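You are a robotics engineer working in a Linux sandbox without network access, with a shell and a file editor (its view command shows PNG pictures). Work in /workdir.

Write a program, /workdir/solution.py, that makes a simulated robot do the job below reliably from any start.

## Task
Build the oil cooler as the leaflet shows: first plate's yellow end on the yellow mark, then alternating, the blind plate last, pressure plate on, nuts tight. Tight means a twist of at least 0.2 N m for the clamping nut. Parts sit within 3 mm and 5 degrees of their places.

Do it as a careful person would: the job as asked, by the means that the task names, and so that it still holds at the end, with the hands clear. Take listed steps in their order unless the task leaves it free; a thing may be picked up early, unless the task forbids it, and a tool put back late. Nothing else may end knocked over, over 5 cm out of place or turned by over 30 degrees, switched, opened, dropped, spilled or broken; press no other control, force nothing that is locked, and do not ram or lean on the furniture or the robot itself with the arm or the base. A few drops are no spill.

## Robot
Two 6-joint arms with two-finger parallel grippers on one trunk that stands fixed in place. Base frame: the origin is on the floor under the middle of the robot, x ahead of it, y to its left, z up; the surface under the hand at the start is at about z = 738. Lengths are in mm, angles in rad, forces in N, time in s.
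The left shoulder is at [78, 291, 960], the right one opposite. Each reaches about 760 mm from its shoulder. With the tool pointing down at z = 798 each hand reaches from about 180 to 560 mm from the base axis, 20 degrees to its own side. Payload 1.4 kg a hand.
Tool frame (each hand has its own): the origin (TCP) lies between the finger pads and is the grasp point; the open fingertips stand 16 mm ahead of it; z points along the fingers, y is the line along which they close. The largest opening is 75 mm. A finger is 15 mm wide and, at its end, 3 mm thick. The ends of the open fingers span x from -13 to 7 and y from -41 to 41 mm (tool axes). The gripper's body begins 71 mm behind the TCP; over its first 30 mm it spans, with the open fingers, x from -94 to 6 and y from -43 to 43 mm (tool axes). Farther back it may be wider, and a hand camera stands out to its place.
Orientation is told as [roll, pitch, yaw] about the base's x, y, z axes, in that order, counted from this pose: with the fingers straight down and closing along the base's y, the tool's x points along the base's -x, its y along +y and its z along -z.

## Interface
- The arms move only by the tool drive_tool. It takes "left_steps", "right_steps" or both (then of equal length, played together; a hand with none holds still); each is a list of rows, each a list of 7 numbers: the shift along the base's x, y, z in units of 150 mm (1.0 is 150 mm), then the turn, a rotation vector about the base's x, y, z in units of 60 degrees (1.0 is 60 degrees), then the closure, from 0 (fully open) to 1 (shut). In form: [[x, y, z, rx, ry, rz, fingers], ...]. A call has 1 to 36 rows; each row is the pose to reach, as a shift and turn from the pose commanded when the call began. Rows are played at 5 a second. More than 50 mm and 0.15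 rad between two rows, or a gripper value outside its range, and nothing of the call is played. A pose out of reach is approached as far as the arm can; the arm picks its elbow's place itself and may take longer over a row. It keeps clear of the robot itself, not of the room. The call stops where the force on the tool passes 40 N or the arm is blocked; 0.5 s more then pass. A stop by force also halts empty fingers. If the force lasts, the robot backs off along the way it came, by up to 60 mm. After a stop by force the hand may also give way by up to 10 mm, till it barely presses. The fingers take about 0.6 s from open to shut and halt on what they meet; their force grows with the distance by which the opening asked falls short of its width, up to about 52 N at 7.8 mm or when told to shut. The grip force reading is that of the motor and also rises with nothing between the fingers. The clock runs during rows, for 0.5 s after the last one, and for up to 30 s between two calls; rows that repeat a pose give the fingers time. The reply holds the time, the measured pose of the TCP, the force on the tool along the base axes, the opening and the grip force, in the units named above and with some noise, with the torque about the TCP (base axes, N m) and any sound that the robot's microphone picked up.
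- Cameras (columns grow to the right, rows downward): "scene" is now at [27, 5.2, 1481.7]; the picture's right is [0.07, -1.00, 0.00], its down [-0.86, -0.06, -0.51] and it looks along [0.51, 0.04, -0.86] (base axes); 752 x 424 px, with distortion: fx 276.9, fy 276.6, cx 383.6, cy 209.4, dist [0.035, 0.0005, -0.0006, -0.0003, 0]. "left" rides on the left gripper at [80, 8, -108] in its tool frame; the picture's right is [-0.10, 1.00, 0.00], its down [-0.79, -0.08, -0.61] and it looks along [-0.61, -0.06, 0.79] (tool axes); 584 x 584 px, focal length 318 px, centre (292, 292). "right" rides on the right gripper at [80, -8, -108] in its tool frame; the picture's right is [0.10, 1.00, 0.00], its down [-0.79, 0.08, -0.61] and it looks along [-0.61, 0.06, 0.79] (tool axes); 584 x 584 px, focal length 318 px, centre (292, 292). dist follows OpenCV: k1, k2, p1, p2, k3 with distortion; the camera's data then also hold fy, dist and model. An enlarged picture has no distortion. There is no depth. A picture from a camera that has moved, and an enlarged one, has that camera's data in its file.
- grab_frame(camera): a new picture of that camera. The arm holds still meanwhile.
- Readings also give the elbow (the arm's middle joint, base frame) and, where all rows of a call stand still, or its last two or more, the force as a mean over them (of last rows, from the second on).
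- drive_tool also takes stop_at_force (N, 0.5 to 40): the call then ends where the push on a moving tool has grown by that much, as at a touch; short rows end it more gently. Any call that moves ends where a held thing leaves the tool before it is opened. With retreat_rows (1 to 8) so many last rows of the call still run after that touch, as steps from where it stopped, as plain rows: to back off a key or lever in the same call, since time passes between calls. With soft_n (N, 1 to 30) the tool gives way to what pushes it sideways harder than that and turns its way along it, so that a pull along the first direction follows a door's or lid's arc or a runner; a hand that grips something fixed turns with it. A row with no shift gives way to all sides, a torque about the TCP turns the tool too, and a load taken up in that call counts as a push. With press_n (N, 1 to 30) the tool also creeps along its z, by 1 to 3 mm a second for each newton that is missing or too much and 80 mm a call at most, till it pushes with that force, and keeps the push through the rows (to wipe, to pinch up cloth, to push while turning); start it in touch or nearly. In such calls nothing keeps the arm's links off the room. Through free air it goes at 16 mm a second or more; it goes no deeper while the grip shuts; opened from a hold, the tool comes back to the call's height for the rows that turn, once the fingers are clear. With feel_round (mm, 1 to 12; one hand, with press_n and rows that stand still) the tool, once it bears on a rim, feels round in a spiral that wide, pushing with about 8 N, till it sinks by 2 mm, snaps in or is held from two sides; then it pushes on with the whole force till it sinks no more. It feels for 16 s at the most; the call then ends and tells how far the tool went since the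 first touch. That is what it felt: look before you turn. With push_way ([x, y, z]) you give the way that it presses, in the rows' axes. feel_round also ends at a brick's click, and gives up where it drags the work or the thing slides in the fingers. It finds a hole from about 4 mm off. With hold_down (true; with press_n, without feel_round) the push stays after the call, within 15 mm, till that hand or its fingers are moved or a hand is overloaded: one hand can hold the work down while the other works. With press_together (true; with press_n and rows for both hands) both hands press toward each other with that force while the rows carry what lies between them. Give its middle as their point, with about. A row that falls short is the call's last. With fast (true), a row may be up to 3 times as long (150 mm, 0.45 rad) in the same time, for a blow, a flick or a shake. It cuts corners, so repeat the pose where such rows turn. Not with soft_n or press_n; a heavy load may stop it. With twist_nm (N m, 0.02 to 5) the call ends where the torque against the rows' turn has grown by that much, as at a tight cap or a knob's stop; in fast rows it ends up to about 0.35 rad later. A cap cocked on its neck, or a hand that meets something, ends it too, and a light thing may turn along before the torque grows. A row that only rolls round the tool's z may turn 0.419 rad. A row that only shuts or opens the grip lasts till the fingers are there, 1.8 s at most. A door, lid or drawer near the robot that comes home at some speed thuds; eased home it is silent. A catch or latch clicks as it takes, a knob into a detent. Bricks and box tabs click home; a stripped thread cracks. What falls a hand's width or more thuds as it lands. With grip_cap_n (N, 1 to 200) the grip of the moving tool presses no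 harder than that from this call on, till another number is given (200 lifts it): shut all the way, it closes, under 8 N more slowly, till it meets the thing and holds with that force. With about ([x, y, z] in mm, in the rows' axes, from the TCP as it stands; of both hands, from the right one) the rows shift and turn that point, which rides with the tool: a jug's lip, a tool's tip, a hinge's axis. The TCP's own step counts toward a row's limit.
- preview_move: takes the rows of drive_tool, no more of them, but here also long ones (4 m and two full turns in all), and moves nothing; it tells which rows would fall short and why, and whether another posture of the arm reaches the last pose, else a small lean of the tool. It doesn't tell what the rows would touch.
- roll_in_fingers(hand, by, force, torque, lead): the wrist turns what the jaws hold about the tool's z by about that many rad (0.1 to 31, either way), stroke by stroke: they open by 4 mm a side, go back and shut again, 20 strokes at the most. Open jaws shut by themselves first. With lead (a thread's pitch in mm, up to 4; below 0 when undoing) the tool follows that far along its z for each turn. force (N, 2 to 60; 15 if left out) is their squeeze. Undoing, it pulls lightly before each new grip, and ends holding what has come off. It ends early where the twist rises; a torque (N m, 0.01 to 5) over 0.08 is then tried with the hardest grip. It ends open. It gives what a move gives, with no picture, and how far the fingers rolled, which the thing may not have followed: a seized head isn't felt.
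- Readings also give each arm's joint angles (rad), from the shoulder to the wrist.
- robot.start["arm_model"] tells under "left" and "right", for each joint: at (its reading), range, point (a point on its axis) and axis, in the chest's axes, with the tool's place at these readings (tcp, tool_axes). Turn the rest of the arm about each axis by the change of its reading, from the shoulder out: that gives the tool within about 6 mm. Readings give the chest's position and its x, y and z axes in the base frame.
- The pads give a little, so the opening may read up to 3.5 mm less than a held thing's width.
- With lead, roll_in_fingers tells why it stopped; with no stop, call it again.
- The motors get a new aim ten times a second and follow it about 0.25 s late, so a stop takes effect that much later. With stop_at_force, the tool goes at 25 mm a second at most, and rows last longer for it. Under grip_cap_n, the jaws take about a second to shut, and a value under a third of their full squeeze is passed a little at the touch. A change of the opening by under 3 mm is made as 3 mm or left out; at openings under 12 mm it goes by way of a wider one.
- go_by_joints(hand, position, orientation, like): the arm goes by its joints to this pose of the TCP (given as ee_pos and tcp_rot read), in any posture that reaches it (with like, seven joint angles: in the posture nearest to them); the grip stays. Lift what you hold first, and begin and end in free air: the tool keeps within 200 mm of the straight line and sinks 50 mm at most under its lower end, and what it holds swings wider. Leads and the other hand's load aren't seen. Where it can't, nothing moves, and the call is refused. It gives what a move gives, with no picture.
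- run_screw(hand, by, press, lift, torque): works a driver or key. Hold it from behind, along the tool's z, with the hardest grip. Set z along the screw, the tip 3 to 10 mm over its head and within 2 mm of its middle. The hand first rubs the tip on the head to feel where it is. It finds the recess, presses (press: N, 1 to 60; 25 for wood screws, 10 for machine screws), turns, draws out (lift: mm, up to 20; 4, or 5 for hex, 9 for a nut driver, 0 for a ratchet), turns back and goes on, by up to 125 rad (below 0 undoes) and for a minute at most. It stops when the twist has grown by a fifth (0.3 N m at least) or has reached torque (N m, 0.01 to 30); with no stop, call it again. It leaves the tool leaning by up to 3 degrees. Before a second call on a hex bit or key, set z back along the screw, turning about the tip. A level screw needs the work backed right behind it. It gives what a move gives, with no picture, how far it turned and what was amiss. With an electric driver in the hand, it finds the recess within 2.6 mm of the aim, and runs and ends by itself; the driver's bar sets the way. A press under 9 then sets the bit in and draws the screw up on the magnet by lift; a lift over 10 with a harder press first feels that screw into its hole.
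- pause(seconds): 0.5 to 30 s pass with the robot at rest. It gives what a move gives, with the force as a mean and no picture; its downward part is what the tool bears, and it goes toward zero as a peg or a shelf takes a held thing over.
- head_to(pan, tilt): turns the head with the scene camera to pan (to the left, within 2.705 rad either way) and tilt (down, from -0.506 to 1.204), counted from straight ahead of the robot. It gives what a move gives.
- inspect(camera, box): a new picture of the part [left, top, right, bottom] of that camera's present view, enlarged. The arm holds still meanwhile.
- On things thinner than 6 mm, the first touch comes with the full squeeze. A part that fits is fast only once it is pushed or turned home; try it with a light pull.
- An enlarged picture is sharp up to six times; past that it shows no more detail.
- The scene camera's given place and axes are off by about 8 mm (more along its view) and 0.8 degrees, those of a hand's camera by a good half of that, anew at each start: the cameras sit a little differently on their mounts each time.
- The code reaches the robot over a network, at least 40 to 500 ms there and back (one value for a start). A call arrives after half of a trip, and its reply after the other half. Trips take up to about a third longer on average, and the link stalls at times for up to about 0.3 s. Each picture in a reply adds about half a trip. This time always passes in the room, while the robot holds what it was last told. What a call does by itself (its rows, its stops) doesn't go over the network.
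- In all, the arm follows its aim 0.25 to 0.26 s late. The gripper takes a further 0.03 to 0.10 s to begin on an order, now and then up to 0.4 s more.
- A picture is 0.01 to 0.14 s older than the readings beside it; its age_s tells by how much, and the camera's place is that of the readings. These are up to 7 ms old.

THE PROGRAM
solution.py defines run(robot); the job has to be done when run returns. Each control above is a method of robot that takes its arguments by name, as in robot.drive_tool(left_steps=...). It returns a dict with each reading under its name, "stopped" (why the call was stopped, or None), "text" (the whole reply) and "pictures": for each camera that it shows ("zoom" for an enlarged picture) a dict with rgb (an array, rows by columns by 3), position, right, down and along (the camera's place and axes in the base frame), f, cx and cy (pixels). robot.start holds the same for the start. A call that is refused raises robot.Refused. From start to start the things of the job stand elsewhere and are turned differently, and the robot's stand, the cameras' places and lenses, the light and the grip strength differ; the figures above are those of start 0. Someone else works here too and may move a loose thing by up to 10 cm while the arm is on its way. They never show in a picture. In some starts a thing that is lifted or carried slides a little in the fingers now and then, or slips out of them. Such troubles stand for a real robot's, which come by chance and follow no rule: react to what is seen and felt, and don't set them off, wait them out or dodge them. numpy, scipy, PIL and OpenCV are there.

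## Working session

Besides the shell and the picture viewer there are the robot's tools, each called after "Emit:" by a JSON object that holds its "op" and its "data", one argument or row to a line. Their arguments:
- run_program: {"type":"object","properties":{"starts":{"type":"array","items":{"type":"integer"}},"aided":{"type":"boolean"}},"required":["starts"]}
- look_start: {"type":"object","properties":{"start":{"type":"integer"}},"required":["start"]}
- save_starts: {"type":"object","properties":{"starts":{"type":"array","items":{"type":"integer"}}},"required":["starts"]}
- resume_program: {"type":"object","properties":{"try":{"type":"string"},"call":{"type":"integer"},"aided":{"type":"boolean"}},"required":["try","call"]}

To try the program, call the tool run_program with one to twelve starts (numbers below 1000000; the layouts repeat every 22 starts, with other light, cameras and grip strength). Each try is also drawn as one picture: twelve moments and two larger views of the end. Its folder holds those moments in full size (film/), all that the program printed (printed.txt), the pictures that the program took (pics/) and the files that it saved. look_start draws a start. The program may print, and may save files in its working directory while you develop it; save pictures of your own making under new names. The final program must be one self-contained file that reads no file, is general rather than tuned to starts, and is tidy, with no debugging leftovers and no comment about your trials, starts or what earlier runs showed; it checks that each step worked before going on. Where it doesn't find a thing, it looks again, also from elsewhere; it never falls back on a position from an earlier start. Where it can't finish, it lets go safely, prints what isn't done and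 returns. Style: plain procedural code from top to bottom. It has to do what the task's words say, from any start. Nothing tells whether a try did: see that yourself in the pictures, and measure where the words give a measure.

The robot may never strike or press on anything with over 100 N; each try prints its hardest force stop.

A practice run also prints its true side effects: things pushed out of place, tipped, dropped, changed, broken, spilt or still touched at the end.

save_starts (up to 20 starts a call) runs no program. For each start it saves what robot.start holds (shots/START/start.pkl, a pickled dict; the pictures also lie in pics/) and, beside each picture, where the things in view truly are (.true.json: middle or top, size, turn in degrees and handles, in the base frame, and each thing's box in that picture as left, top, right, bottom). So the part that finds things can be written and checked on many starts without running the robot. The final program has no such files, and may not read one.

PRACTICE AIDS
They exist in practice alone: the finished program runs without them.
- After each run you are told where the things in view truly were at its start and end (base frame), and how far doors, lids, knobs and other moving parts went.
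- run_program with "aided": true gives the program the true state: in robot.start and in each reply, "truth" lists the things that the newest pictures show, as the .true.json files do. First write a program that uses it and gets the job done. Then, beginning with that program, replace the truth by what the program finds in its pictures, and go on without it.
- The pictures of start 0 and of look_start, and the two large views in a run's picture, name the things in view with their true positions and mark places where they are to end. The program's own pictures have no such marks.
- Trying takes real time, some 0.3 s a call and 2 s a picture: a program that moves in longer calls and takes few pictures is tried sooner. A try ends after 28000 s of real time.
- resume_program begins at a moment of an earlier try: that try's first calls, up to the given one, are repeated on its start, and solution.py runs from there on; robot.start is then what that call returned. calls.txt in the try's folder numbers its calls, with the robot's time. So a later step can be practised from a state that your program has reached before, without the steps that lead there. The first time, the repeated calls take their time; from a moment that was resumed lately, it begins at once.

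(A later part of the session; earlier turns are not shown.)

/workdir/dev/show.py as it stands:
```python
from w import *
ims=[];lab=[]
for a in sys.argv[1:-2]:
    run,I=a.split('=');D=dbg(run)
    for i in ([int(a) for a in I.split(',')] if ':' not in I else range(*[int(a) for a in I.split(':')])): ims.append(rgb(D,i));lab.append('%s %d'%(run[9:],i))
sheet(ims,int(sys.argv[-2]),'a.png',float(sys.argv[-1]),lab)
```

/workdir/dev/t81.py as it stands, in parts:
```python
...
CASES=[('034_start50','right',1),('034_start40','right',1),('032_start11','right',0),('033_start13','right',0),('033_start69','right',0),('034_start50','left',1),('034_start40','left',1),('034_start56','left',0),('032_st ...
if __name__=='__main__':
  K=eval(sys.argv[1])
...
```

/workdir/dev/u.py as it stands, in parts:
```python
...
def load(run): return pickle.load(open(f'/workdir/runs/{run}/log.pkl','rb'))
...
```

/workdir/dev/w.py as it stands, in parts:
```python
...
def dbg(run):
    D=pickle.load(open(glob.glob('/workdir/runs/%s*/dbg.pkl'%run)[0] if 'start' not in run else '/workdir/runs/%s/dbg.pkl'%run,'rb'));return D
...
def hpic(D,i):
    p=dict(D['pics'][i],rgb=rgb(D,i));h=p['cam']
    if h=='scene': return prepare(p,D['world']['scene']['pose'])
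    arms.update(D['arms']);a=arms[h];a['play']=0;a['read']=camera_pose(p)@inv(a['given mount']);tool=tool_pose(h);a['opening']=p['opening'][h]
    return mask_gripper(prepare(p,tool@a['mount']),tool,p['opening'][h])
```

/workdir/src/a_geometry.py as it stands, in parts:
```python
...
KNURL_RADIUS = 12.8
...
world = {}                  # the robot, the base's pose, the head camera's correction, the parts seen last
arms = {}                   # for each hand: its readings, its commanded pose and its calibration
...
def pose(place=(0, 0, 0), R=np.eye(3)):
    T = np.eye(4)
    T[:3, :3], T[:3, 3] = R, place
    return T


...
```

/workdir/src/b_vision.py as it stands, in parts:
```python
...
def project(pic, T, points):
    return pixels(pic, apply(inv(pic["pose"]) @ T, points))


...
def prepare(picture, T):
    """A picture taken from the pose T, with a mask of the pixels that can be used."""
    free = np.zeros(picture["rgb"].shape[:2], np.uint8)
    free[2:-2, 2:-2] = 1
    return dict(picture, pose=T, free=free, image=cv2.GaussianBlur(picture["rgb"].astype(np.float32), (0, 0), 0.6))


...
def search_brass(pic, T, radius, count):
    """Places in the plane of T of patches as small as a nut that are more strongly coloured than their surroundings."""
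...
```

View /workdir/runs/037_start99/film.png

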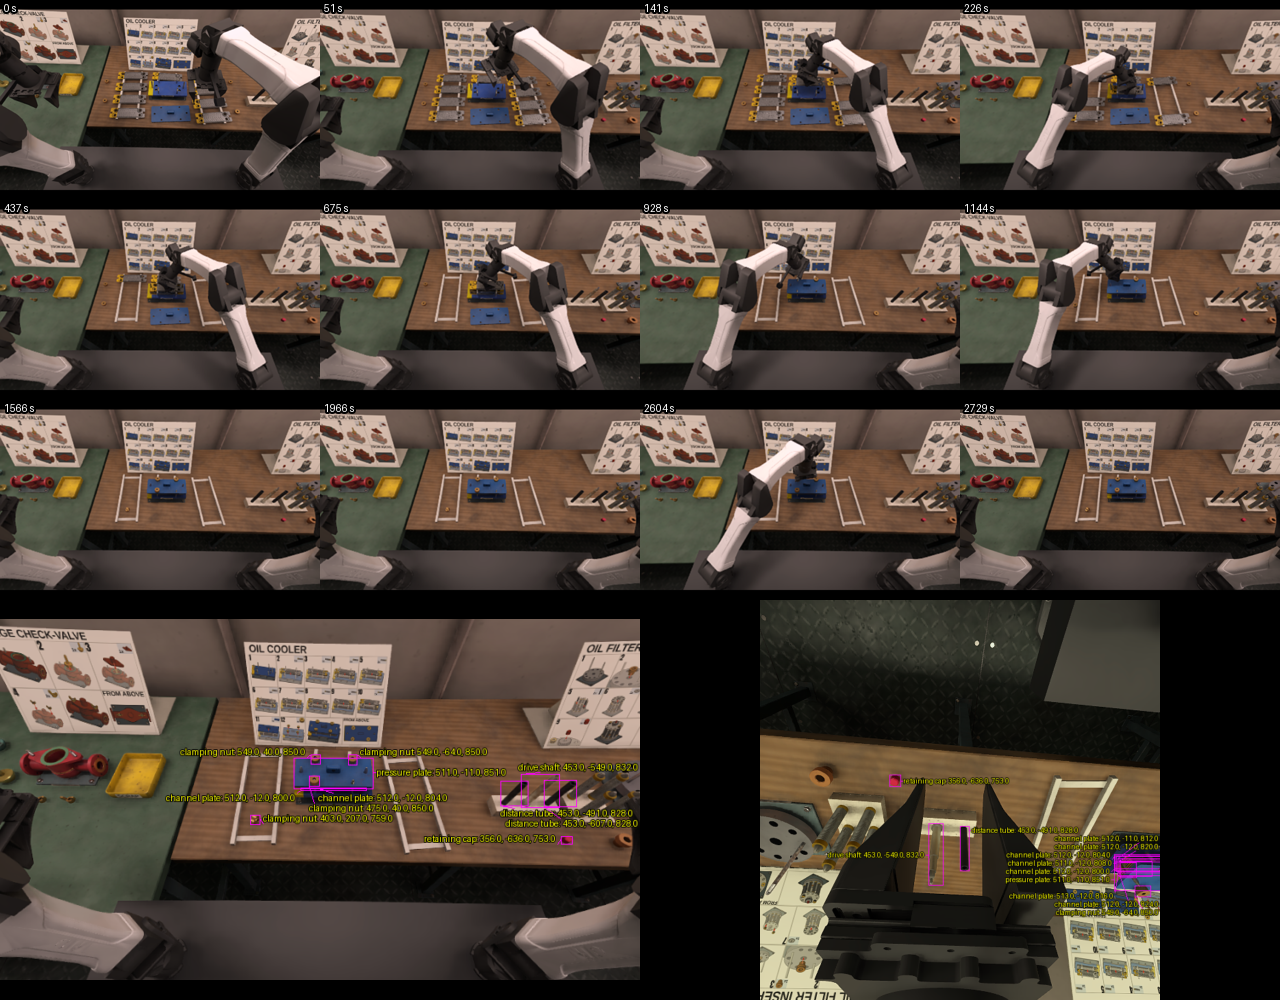

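```bash
cd /workdir/dev && cat n.sh; ./n.sh 037_start99 550 625 330 | grep -v "sighting\|base \[" | head -50; grep -a "SURVEY" ../runs/037_start99/notes.txt | tail -4 | cut -c1-400
```

```text
#!/bin/bash
# n.sh RUN from to : notes between call numbers
grep -E '^\[c' /workdir/runs/$1/notes.txt | awk -v a=$2 -v b=$3 '{n=substr($1,3)+0; if(n>=a&&n<=b)print}' | sed -E 's/  +/ /g' | cut -c1-${4:-200}
[c553 p172 1093s] GAP [ 0.03 -0. 0. ] 0.98 (((549.00, -64.00, 850.00), 68.00, 0))
[c553 p172 1093s] CHECKPOINT 12
[c553 p172 1093s] PLAN nut [ 52. -37. 60.] [443.48 349.36 760.77 -0.08 0.09 0.01] left [ -4.89 0. 2.33 180. 28. 180. ] 
[c559 p175 1102s] lying nut [-2.66 1.08 -1.52 0.16 0.11 -0.02] 0.88
[c561 p176 1104s] lying nut [-0.55 -0.33 1.07 0.22 0.16 -0.01] 0.89
[c563 p176 1105s] down [1.71 1.29 0.28] 221.34
[c564 p176 1106s] shut 24.90 26.00
[c566 p177 1108s] held nut [-0.48 0.07 0.01 0.28 0.16 -0.06] 1.00 24.90
[c567 p177 1110s] STOPPED left time_s: 941.2
[c567 p177 1110s] TROUBLE the left arm was stopped: stopped in row 5 (left hand): the held thing left the tool; the commanded pose is now the measured one (((512.00, -12.00, 820.00), 90.00, 0), ((513.00, -12.00, 816.00), -90.00, 0), ((511.00, -12.00, 808.00), -90.00, 0), ((513.00, -12.00, 828.00), 90.00, 0), ((512.00, -11.00, 81
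[c596 p203 1203s] SURVEY ((plate, ()), (cover, ()), (nut, (([ 385.63 -397.31 761.17 0.1 -0.04 -0.01], False), ([581.23 367.26 764.35 -0.21 0.05 -79.22], False), ([435.64 281.87 745.17 179.99 -0.09 180. ], False)))) ((-52.00, -37.00))
[c596 p203 1203s] PLAN nut [ 52. -37. 60.] [581.23 367.26 764.35 -0.21 0.05 -79.22] left [ -0. -4.89 2.33 -180. 28. -90. ] 
[c602 p206 1213s] lying nut [-4.46 0.62 -3.93 -0.02 0.16 0.01] 0.83
[c604 p207 1215s] lying nut [ 0.14 0.43 -0.1 -0.14 0.17 0. ] 0.87
[c606 p207 1216s] down [0.53 0.35 0.2 ] 79.35
[c607 p207 1217s] shut 24.90 26.00
[c609 p208 1219s] held nut [ 0.03 -0.06 0.09 0.19 0.07 0.03] 1.00 24.60
[c610 p208 1222s] STOPPED left time_s: 1027.7
[c610 p208 1222s] TROUBLE the left arm was stopped: stopped in row 5 (left hand): the held thing left the tool; the commanded pose is now the measured one (((512.00, -12.00, 820.00), 90.00, 0), ((513.00, -12.00, 816.00), -90.00, 0), ((511.00, -12.00, 808.00), -90.00, 0), ((513.00, -12.00, 828.00), 90.00, 0), ((512.00, -11.00, 81
[c1094 p458 3031s] SURVEY ((plate, ()), (cover, ()), (nut, (([ 607.37  258.15  758.96 -149.97   87.93  -56.35], False)))) ((52.00, -37.00), (-52.00, -37.00), (52.00, 37.00))
[c1130 p487 3239s] SURVEY ((plate, ()), (cover, ()), (nut, (([ 620.92  400.88  759.06 -166.69   75.69  103.62], False)))) ((52.00, -37.00), (-52.00, -37.00), (52.00, 37.00))
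[c1166 p516 3442s] SURVEY ((plate, ()), (cover, ()), (nut, (([584.96 143.34 763.15   7.54  49.53 -98.15], False)))) ((52.00, -37.00), (-52.00, -37.00), (52.00, 37.00))
[c1202 p545 3662s] SURVEY ((plate, ()), (cover, ()), (nut, (([ 607.68  258.04  758.92 -102.4    88.73   -7.89], False)))) ((52.00, -37.00), (-52.00, -37.00), (52.00, 37.00))
```

```bash
cd /workdir/dev && ./n.sh 037_start99 611 915 260 | grep -v "base \[\|stroke\|lying\|down\|shut" | cut -c1-260 | head -120; python show.py 037_start99=517,518 2 1
```

```text
[c617 p212 1239s] sighting [547.17 -65.13 842.27] [546.65 -65.05 857.52 -0.06 0.14 0. ] 0.98
[c618 p213 1243s] sighting [627. -75.84 746.27] [ 622.9 -74.71 764.91 10.75 9.76 -100.14] 0.45
[c619 p214 1247s] sighting [582. 366.16 746.27] [581. 365.34 763.51 0.09 0.03 11.6 ] 0.87
[c620 p215 1252s] sighting [434. 281.16 746.27] [435.59 281.84 745.24 180. -0.12 180. ] 0.77
[c621 p216 1253s] sighting [ 385. -396.84 746.27] [ 385.56 -397.26 761.28 0.07 -0. -0.01] 0.93
[c622 p217 1257s] sighting [ 563.72 -123.26 842.27] [ 568.15 -119.2 851.13 -177.37 38.07 -19.94] 0.26
[c623 p218 1262s] sighting [564.58 -11.26 842.27] [548.3 -7.36 852.61 179.83 50.88 -0.16] 0.30
[c624 p219 1267s] sighting [565.4 96.74 842.27] [550.17 82.96 850.48 179.04 51.75 -0.05] 0.26
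[c625 p220 1272s] sighting [565.14 62.74 842.27] [ 549.94 56.94 850.95 -179.92 50.76 -0.31] 0.36
[c626 p221 1276s] sighting [ 512.72 -122.87 842.27] [ 516.52 -116.7 855.01 178.19 80.07 -92.12] 0.31
[c627 p222 1280s] sighting [496. 88.16 746.27] [505.7 90.83 763.64 14.32 42.54 24.43] 0.44
[c628 p223 1284s] sighting [620. -75.84 746.27] [623.12 -74.76 764.59 12.29 9.89 -99.53] 0.45
[c629 p224 1288s] sighting [611. 523.16 746.27] [ 603.01 515.94 758.75 -171.63 72.52 104.9 ] 0.43
[c630 p225 1292s] sighting [665. 189.16 746.27] [649.65 182.03 754.74 178.85 48.99 -0.78] 0.30
[c631 p226 1296s] sighting [664. 228.16 746.27] [648.61 229.74 754.7 178.74 49.76 -0.11] 0.29
[c632 p227 1300s] sighting [628. 547.16 746.27] [632.87 550.79 763.7 -0.4 39.29 -0.87] 0.47
[c633 p228 1304s] sighting [481. 533.16 746.27] [488.18 531.21 763.87 -4.87 50.2 77.69] 0.42
[c634 p229 1308s] sighting [497. 107.16 746.27] [494.12 101.64 763.37 11.07 78.96 104.39] 0.40
[c635 p230 1312s] sighting [ 652. -132.84 746.27] [ 656.46 -128.71 755.89 -178.48 48.92 0.1 ] 0.30
[c636 p231 1316s] sighting [ 610. -154.84 746.27] [ 601.87 -135.11 758.45 179.77 79.51 -90.57] 0.31
[c637 p232 1320s] sighting [ 500. -572.84 746.27] [ 498.15 -580.66 758.54 91.83 88.67 -48.31] 0.47
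[c638 p233 1324s] sighting [ 279. -202.84 746.27] [ 267.72 -208.51 758.18 -175.09 73.3 2.8 ] 0.49
[c638 p233 1324s] SURVEY ((plate, ()), (cover, ()), (nut, (([ 385.56 -397.26 761.28 0.07 -0. -0.01], False), ([581. 365.34 763.51 0.09 0.03 11.6 ], False), ([435.59 281.84 745.24 180. -0.12 180. ], False)))) ((-52.00, -37.00))
[c638 p233 1324s] PLAN nut [ 52. -37. 60.] [581. 365.34 763.51 0.09 0.03 11.6 ] left [ -4.89 0. 2.33 180. 28. 180. ] 
[c651 p238 1341s] held nut [-0.2 0.51 0.1 -0.05 -0.15 -0.05] 1.00 24.60
[c653 p239 1346s] held nut [ 0.22 -0.02 -0.11 0.03 0.75 -0.01] 1.00 24.60
[c654 p240 1348s] nut at [-2.04 1.2 11.45] (((547.00, 39.00, 875.00), -111.00, 1))
[c660 p241 1355s] held nut [ 0.04 0.01 -0. -0.12 0.68 -0.06] 1.00 24.60
[c661 p242 1357s] nut at [-0.64 -0.83 -6.67] (((549.00, 40.00, 857.00), -110.00, 0))
[c665 p243 1364s] GAP [-0.18 -0.01 7.07] 0.95 (((549.00, 40.00, 857.00), -110.00, 0))
[c744 p245 1540s] GAP [-0.23 -0.02 0.15] 0.98 (((549.00, 40.00, 850.00), 42.00, 0))
[c744 p245 1540s] CHECKPOINT 13
[c744 p245 1542s] PLAN nut [52. 37. 60.] [ 385.56 -397.26 761.28 0.07 -0. -0.01] right [ -3.56 0.95 2.78 180. 22. 165. ] 
[c765 p250 1559s] held nut [ 0.44 1.1 0.13 -0.16 0.16 -0.05] 1.00 24.90
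[c767 p251 1564s] held nut [-0.24 0.05 0.14 -0.03 0.03 0.02] 1.00 24.90
[c768 p252 1564s] nut at [-0.85 -4.46 23.08] (((479.00, 39.00, 886.00), -16.00, 1))
[c778 p253 1573s] held nut [ 0.06 -0. -0.07 -0.18 0.16 0.07] 1.00 24.90
[c779 p254 1574s] nut at [ 0.61 -0.19 -6.03] (((475.00, 40.00, 857.00), -15.00, 0))
[c783 p255 1579s] GAP [-0.02 -0. 6.73] 0.98 (((475.00, 40.00, 857.00), -15.00, 0))
[c839 p257 1723s] GAP [-0.01 -0. 0.15] 0.97 (((475.00, 40.00, 850.00), -147.00, 0))
[c839 p257 1723s] CHECKPOINT 14
[c839 p257 1734s] PLAN nut [-52. 37. 60.] [435.59 281.84 745.24 180. -0.12 180. ] left [ 0.02 6.02 -14.42 0.14 30. -89.93] [412.77 212.09 758.44 108. -0.04 150.11]
[c847 p259 1748s] low way False
[c857 p263 1774s] sighting [547.96 38.87 842.27] [547.59 38.92 857.47 -0.01 0.17 -0. ] 0.98
[c858 p264 1774s] sighting [547.17 -65.13 842.27] [546.58 -65.04 857.61 -0.03 0.14 0. ] 0.98
[c859 p265 1775s] sighting [473.96 39.43 842.27] [473.49 39.48 857.95 -0.01 -0.01 0. ] 0.95
[c860 p266 1778s] sighting [627. 44.16 746.27] [618.52 44.07 763.33 0.42 41.95 -1.75] 0.46
[c861 p267 1782s] sighting [627. -75.84 746.27] [623.05 -74.75 764.75 11.75 9.69 -99.05] 0.46
[c862 p268 1786s] sighting [ 563.72 -123.26 842.27] [ 568.9 -121.11 851.63 176.76 41.22 -20.32] 0.22
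[c863 p269 1790s] sighting [564.58 -11.26 842.27] [ 549.82 -11.58 850.58 -179.68 50.19 0.04] 0.28
[c864 p270 1794s] sighting [565.4 96.74 842.27] [ 573.43 109.04 851.45 -179.64 42.63 19.74] 0.24
[c865 p271 1797s] sighting [496. 88.16 746.27] [493.41 90.14 758.62 176.06 71.32 -20.41] 0.42
[c866 p272 1801s] sighting [620. -75.84 746.27] [622.35 -74.64 765.53 12.74 5.36 -81.54] 0.45
[c867 p273 1805s] sighting [621. 44.16 746.27] [ 623.89 44.51 764.71 8.42 12.25 -100.68] 0.47
[c868 p274 1809s] sighting [611. 523.16 746.27] [ 600.77 517.99 756.17 -176.8 47.19 100.39] 0.38
[c869 p275 1813s] sighting [665. 189.16 746.27] [649.64 181.19 754.8 179.93 48.83 0.55] 0.29
[c870 p276 1817s] sighting [628. 547.16 746.27] [632.61 550.1 763.7 -4.97 42.41 -19.34] 0.47
[c871 p277 1821s] sighting [664. 225.16 746.27] [648.6 228.07 754.79 178.97 49.48 -0.08] 0.25
[c872 p278 1825s] sighting [481. 533.16 746.27] [486.11 532.89 763.55 0.6 45.52 18.98] 0.41
[c873 p279 1828s] sighting [497. 107.16 746.27] [494.05 101.61 763.52 11.07 79.01 104.37] 0.43
[c874 p280 1832s] sighting [ 652. -132.84 746.27] [ 656.5 -136.45 755.92 -178.73 47.81 0.01] 0.30
[c875 p281 1836s] sighting [ 609. -153.84 746.27] [ 600.8 -135.16 758.43 -179.87 79.36 -90.37] 0.30
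[c876 p282 1840s] sighting [ 500. -572.84 746.27] [ 497.72 -580.22 759.23 66.32 89.6 -74.17] 0.37
[c877 p283 1846s] sighting [ 278. -201.84 746.27] [ 268.22 -214.44 758.06 -175.39 71.36 4.1 ] 0.48
[c878 p284 1850s] sighting [ 510. -132.84 746.27] [ 501.55 -129.95 759.16 -176.2 81.38 -86.17] 0.27
[c878 p284 1850s] SURVEY ((plate, ()), (cover, ()), (nut, ())) ((52.00, -37.00), (-52.00, -37.00), (52.00, 37.00))
[c878 p284 1854s] TROUBLE no nut was found that a hand can get at (((512.00, -12.00, 820.00), 89.00, 0), ((513.00, -12.00, 816.00), -90.00, 0), ((511.00, -12.00, 808.00), -90.00, 0), ((513.00, -12.00, 828.00), 90.00, 0), ((512.00, -11.00, 812.00), 90.00, 0), (
[c893 p292 1902s] sighting [547.96 38.87 842.27] [547.69 38.93 857.34 -0. 0.12 -0. ] 0.98
[c894 p293 1903s] sighting [547.17 -65.13 842.27] [546.67 -65.04 857.5 -0.03 0.15 0. ] 0.98
[c895 p294 1904s] sighting [473.96 39.43 842.27] [473.37 39.47 858.11 -0.04 -0.02 -0. ] 0.96
[c896 p295 1906s] sighting [627. 44.16 746.27] [618.63 43.64 763.8 -2.01 38.94 -20.19] 0.48
[c897 p296 1911s] sighting [627. -75.84 746.27] [623.81 -75.29 763.62 -0.08 46.57 159.82] 0.50
[c897 p296 1913s] sighting [ 591.56 -169.84 746.27] [ 583.95 -171.09 763.73 2.56 42.44 119.54] 0.58
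[c897 p296 1915s] sighting [593.56 -8.84 746.27] [585.35 -10.91 765.28 -3.44 27.13 121.05] 0.52
[c897 p296 1917s] sighting [812.56 76.16 746.27] [810.49 76.47 761.95 28.16 59.31 167.07] 0.68
[c897 p296 1919s] sighting [591.56 144.16 746.27] [ 584.21 143.54 763.01 0.53 52.17 -107.09] 0.69
[c897 p296 1921s] sighting [591.56 -18.84 746.27] [ 583.45 -17.31 766.53 -0.57 42.35 -141.45] 0.52
[c898 p297 1930s] sighting [ 563.72 -123.26 842.27] [ 568.79 -117.99 851.61 178.12 42.91 -20.31] 0.22
[c899 p298 1934s] sighting [564.58 -11.26 842.27] [548.36 -5.19 852.62 179.97 51.17 0.14] 0.29
[c900 p299 1938s] sighting [565.4 96.74 842.27] [573.34 105.41 851.19 179.93 39.53 19.68] 0.22
[c901 p300 1941s] sighting [496. 88.16 746.27] [506.08 90.07 763.71 1.09 45.87 0.55] 0.43
[c902 p301 1945s] sighting [620. -75.84 746.27] [ 623.12 -74.79 764.59 3.52 15.21 -139.38] 0.45
[c903 p302 1949s] sighting [621. 44.16 746.27] [ 624.4 43.79 763.88 -4.15 45.7 -167.41] 0.47
[c904 p303 1952s] sighting [665. 190.16 746.27] [649.46 185.73 754.65 179.45 49.75 0. ] 0.33
[c905 p304 1956s] sighting [611. 523.16 746.27] [600.88 527.43 764.75 1.8 42.63 100.29] 0.37
[c906 p305 1960s] sighting [628. 547.16 746.27] [632.5 549.89 763.82 -4.99 42.65 -19.47] 0.43
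[c907 p306 1963s] sighting [664. 229.16 746.27] [648.32 242.04 754.84 179.31 49.25 0.07] 0.33
[c908 p307 1967s] sighting [481. 534.16 746.27] [485.65 533.72 763.73 3.49 45.92 20.52] 0.40
[c909 p308 1971s] sighting [497. 107.16 746.27] [494.07 101.6 763.5 11.13 79.04 104.53] 0.42
[c910 p309 1974s] sighting [ 652. -132.84 746.27] [ 656.79 -122.82 755.89 -178.98 48.52 -0.27] 0.44
[c911 p310 1978s] sighting [ 609. -154.84 746.27] [ 597.74 -135.1 758.51 179.92 79.34 -90.65] 0.30
[c912 p311 1981s] sighting [ 500. -572.84 746.27] [ 498.3 -580.85 759.04 88.86 89.04 -51.37] 0.41
[c913 p312 1985s] sighting [ 279. -202.84 746.27] [ 268.42 -197.06 758. -177.61 70.46 3. ] 0.62
[c914 p313 1988s] sighting [ 510. -132.84 746.27] [ 503.8 -145.16 762.83 -17.58 79.16 -107.04] 0.26
[c914 p313 1990s] sighting [ 585.56 -168.84 746.27] [ 583.91 -170.87 763.85 2.99 40.58 121.05] 0.60
[c914 p313 1992s] sighting [475.56 90.16 746.27] [ 471.86 94.06 757.65 -178.25 77.52 -86.02] 0.62
[c914 p313 1994s] sighting [543.56 89.16 746.27] [ 541.89 94.43 756.13 -156.42 82.19 -66.62] 0.65
[c914 p313 1996s] sighting [578.56 -6.84 746.27] [585.13 -10.65 765.67 -5.5 25.65 119.05] 0.51
[c914 p313 1998s] sighting [475.56 4.16 746.27] [ 477.52 0.98 762.79 -0.51 67.41 -140.19] 0.49
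[c914 p313 2000s] sighting [500.56 127.16 746.27] [ 498.66 110.77 764.3 -10.6 57.69 -102.23] 0.46
[c914 p313 2002s] sighting [473.56 125.16 746.27] [ 464.21 122.34 756.02 172.62 43.23 -101.78] 0.44
[c914 p313 2004s] sighting [621.56 537.16 746.27] [ 619.55 546.55 755.7 -168.55 57.39 21.01] 0.77
[c914 p313 2006s] sighting [612.56 404.16 746.27] [613.16 400.34 758.83 168.63 75.24 77.63] 0.53
[c914 p313 2008s] sighting [660.56 243.16 746.27] [659.53 252.39 762.54 -6.17 57.47 60.78] 0.74
[c914 p313 2010s] sighting [ 770.56 -124.84 746.27] [ 777.02 -131.05 763.85 0.61 41.36 -0.33] 0.51
[c914 p313 2012s] sighting [576.56 -20.84 746.27] [ 583.63 -17.15 766.47 -0.76 41.26 -141.6 ] 0.52
[c914 p313 2014s] sighting [ 654.56 -200.84 746.27] [ 667.85 -195.31 757.51 177.33 42.13 80.54] 0.37
[c914 p313 2016s] sighting [ 489.56 -562.84 746.27] [ 494.41 -574.85 762.36 -16.38 65.96 -18.22] 0.52
[c914 p313 2018s] sighting [ 341.56 -217.84 746.27] [ 348.67 -228.74 758.66 -175.14 69.66 100.19] 0.65
[c914 p313 2020s] sighting [ 480.56 -526.84 746.27] [ 473.26 -509.5 758.96 2.69 86.28 44.98] 0.46
[c914 p313 2022s] sighting [ 515.56 -171.84 746.27] [ 515.52 -185.18 757.26 168.95 67.68 82.13] 0.33
[c914 p313 2022s] SURVEY ((plate, ()), (cover, ()), (nut, (([ 619.55 546.55 755.7 -168.55 57.39 21.01], False)))) ((52.00, -37.00), (-52.00, -37.00), (52.00, 37.00))
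[c914 p313 2055s] TROUBLE no nut was found that a hand can get at (((512.00, -12.00, 820.00), 89.00, 0), ((513.00, -12.00, 816.00), -90.00, 0), ((511.00, -12.00, 808.00), -90.00, 0), ((513.00, -12.00, 828.00), 90.00, 0), ((512.00, -11.00, 812.00), 90.00, 0), (
```

View /workdir/runs/037_start99/clutter.png

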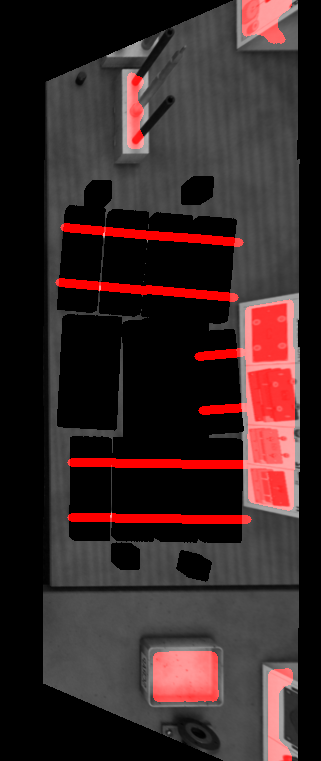

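```bash
cd /workdir/dev && cat > t86.py <<'EOF'
exec(open('w.py').read())
D=dbg('037_start99');world.update(D['world']);arms.update(D['arms'])
ims=[]
for i in (260,261):
    pic=hpic(D,i);T=pose([500,world['base'][1,3]+(0 if i==260 else 340),world['table']+10])
    size = KNURL_RADIUS * pic["f"] / norm(T[:3, 3] - pic["pose"][:3, 3])
    red, _, blue = cv2.split(cv2.GaussianBlur(pic["image"], (0, 0), 0.1 * size))
    r=(red - blue) / (red + blue + 10)
    patches = cv2.morphologyEx(r, cv2.MORPH_TOPHAT, np.ones((int(3 * size),) * 2))
    s=cv2.GaussianBlur(patches, (0, 0), 0.55 * size)
    u=project(pic,pose(),[403,207,759]);print(size,u,s[int(u[1]),int(u[0])])
    for S in search_brass(pic,T,(230,220),25):
        u=project(pic,pose(),S[:3,3]);print(S[:3,3],s[int(u[1]),int(u[0])])
    ims.append(np.hstack([pic['rgb'],np.uint8(np.clip(np.dstack([r*350]*3),0,255))]))
cv2.imwrite('a.png',np.vstack(ims)[...,::-1])
EOF
python t86.py
```

```text
12.398931346630812 [150.2  287.36] 0.109513655
[539.    44.16 756.27] 0.7075815
[496.    88.16 756.27] 0.69773364
[620.   -75.84 756.27] 0.47681913
[621.    44.16 756.27] 0.45624495
[730.   -44.84 756.27] 0.33444792
[730.    66.16 756.27] 0.28826553
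[ 711.   -132.84  756.27] 0.22936878
[713.   -80.84 756.27] 0.22519769
[652.   -10.84 756.27] 0.22461146
[ 650.   -133.84  756.27] 0.22002238
[ 609.   -155.84  756.27] 0.21558884
[565.   127.16 756.27] 0.2153951
[507.   -69.84 756.27] 0.21165115
[604.   125.16 756.27] 0.21113588
[665.   189.16 756.27] 0.19938813
[730.    -5.84 756.27] 0.20343252
[532.   -74.84 756.27] 0.15256487
[477.   -36.84 756.27] 0.14067136
[728.   157.16 756.27] 0.13845186
[479.    13.16 756.27] 0.13706294
[403.   206.16 756.27] 0.11144738
[ 579.   -117.84  756.27] 0.0931901
[582.    87.16 756.27] 0.09075044
[730.   207.16 756.27] 0.08190212
[730.   106.16 756.27] 0.069404736
11.56521789658699 [468.87 288.09] 0.115150675
[611.   523.16 756.27] 0.20595257
[665.   189.16 756.27] 0.20328142
[628.   547.16 756.27] 0.19392751
[664.   223.16 756.27] 0.19169666
[481.   533.16 756.27] 0.17484017
[497.   107.16 756.27] 0.14625233
[567.   128.16 756.27] 0.1591168
[727.   157.16 756.27] 0.1518618
[603.   125.16 756.27] 0.14183816
[402.   206.16 756.27] 0.11954542
[730.   231.16 756.27] 0.096883215
[730.   202.16 756.27] 0.092682585
[292.   408.16 756.27] 0.08753555
[730.   107.16 756.27] 0.07741509
[652.   107.16 756.27] 0.067258224
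[365.   248.16 756.27] 0.05273317
[286.   354.16 756.27] 0.050366186
[284.   279.16 756.27] 0.04744129
[288.   387.16 756.27] 0.043161687
[285.   257.16 756.27] 0.041203436
[284.   140.16 756.27] 0.04081667
[285.   236.16 756.27] 0.040864628
[283.   190.16 756.27] 0.04056154
[283.   109.16 756.27] 0.040410966
[510.   406.16 756.27] 0.040065996
```

View /workdir/dev/a.png

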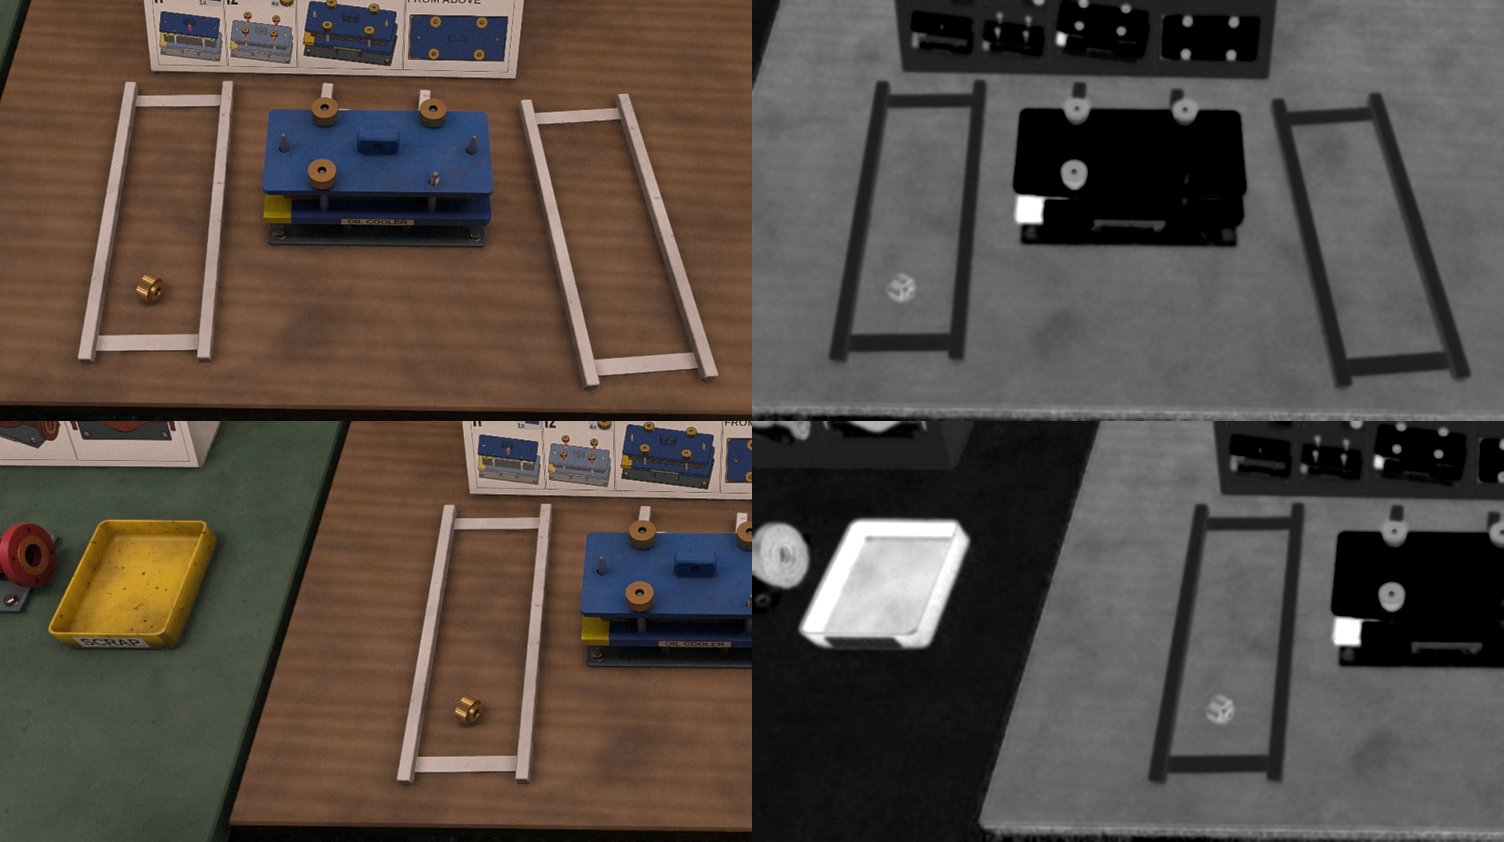

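```bash
cd /workdir/dev && cat nutset.py; ls ../runs | cut -c1-3 | uniq -c | tr '\n' ' '; ls ../runs/*/dbg.pkl | wc -l; du -sh ../runs; df -h /workdir | tail -1; ls ../shots | tr '\n' ' '
```

```text
# collects survey sightings (picture, spot, truth) from runs
from w import *
import re
def arr(s): return np.array(s.split(),float)
S=[]
for d in sorted(sum([glob.glob('/workdir/runs/%s*'%r) for r in sys.argv[2:]],[])):
    run=d.split('/')[-1]
    try: N=open(d+'/notes.txt').read();D=dbg(run)
    except Exception as e: continue
    seen=[]
    for p,spot,T,q in re.findall(r' p(\d+) \d+s\] sighting \[(.*?)\] \[(.*?)\] ([\d.]+)',N):
        p=int(p);spot=arr(spot);P=D['pics'][p]
        if P['cam']!='scene' or not P['truth']: continue
        pic=hpic(D,p)
        if norm(project(pic,pose(),spot)-[376,212])>100: continue
        nuts=[t for t in P['truth'] if 'clamping nut' in t['name'] and norm(np.array(t['centre'][:2])-spot[:2])<34]
        t=min(nuts,key=lambda t:norm(np.array(t['centre'][:2])-spot[:2])) if nuts else None
        tilt=t['tilt'] if t else None
        if any(norm(spot-s)<15 and tilt==tt for s,tt in seen): continue
        seen.append((spot,tilt))
        S.append(dict(run=run,p=p,P={k:v for k,v in P.items() if k!='truth'},pose=pic['pose'],spot=spot,truth=t,q=float(q)))
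pickle.dump(S,open(sys.argv[1],'wb'))
from collections import Counter
print(Counter(s['truth'] and s['truth']['tilt'] for s in S))
      1 002       1 003       1 004       1 005       3 006       2 007      12 008       2 009      12 030       4 031       4 032      11 033      12 034       2 035      10 036      12 037 69
17G	../runs
/dev/vda        252G   18G   64G  23% /
0 1 10 11 12 13 14 15 16 17 18 19 2 3 4 5 6 7 8 9 
```

```bash
cd /workdir/dev && cat > surveyset.py <<'EOF'
# collects whole surveys (3 scene pictures + hand views) that show a fallen nut
exec(open('w.py').read())
S=[]
for d in sorted(glob.glob('/workdir/runs/03*')):
    run=d.split('/')[-1]
    try: D=dbg(run)
    except Exception as e: continue
    P=D['pics'];W=D['world'];seen=set();i=0
    if 'table' not in W: continue
    while i<len(P)-3:
        if all(p['cam']=='scene' and 700<p['f']<900 for p in P[i:i+3]) and i>3:
            nuts={}
            for p in P[i:i+3]:
                for t in p['truth'] or []:
                    if 'clamping nut' in t['name']: nuts[tuple(t['centre'])]=t['tilt']
            hand=[p['cam'] for p in P[i+3:i+7]]==['left','left','right','right'] and run>='035'
            key=(tuple(sorted((c[0]//8,c[1]//8) for c,t in nuts.items() if t>20)),hand)
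            if key not in seen:
                seen.add(key)
                pics=[hpic(D,j) for j in range(i,i+(7 if hand else 3))]
                pics=[dict({k:v for k,v in p.items() if k not in('image','truth')},rgb=P[i+j]['rgb'],free=cv2.imencode('.png',p['free'])[1]) for j,p in enumerate(pics)]
                cover=any('pressure' in t['name'] and t['centre'][2]>W['base'][2,3] for p in P[i:i+3] for t in p['truth'] or [])
                S.append(dict(run=run,i=i,pics=pics,nuts=nuts,base=W['base'],table=W['table'],cover=cover,clutter=[np.uint8(m) if np.ndim(m)==2 else m for m in W['clutter']]))
            i+=3
        else: i+=1
pickle.dump(S,open('surveys.pkl','wb'))
print(len(S),sum(len(s['pics'])>3 for s in S),sum(t>20 for s in S for t in s['nuts'].values()))
EOF
time python surveyset.py; ls -la surveys.pkl
```

```text
95 7 47
-rw-r--r-- 1 agent agent 79874385 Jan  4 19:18 surveys.pkl
real	0m12.826s
user	0m7.733s
sys	0m2.172s
```

```bash
cd /workdir/dev && cat > t87.py <<'EOF'
exec(open('w.py').read())
S=pickle.load(open('surveys.pkl','rb'))
def getpic(p):
    q=prepare(dict(p,rgb=np.ascontiguousarray(cv2.imdecode(p['rgb'],1)[...,::-1])),p['pose']);q['free']=cv2.imdecode(p['free'],0);return q
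if __name__=='__main__':
  tiles=[]
  for s in S:
    for c,t in s['nuts'].items():
        if t>20:
            k=int(np.argmin([abs(c[1]-s['base'][1,3]-d) for d in (0,340,-340)]));pic=getpic(s['pics'][k])
            u=project(pic,pose(),c);im=cv2.resize(cv2.getRectSubPix(pic['rgb'],(80,80),tuple(map(float,u))),None,fx=2,fy=2)
            cv2.putText(im,s['run'].replace('_start',' ')+' %d'%t,(2,12),0,.45,(255,255,255));tiles.append(im)
  while len(tiles)%8: tiles.append(0*tiles[0])
  cv2.imwrite('a.png',np.vstack([np.hstack(tiles[i:i+8]) for i in range(0,len(tiles),8)])[...,::-1])
  tiles=[];seen=set()
  for s in S:
    st=int(s['run'].split('start')[1])
    if st in seen: continue
    seen.add(st);pic=getpic(s['pics'][2]);im=cv2.resize(pic['rgb'],None,fx=.27,fy=.27,interpolation=cv2.INTER_AREA);cv2.putText(im,'%d (%d)'%(st,st%22),(2,12),0,.45,(255,255,255));tiles.append((st%22,st,im))
  tiles=[t[2] for t in sorted(tiles,key=lambda t:t[:2])]
  while len(tiles)%7: tiles.append(0*tiles[0])
  cv2.imwrite('b.png',np.vstack([np.hstack(tiles[i:i+7]) for i in range(0,len(tiles),7)])[...,::-1])
EOF
python t87.py
```

```text
(no output)
```

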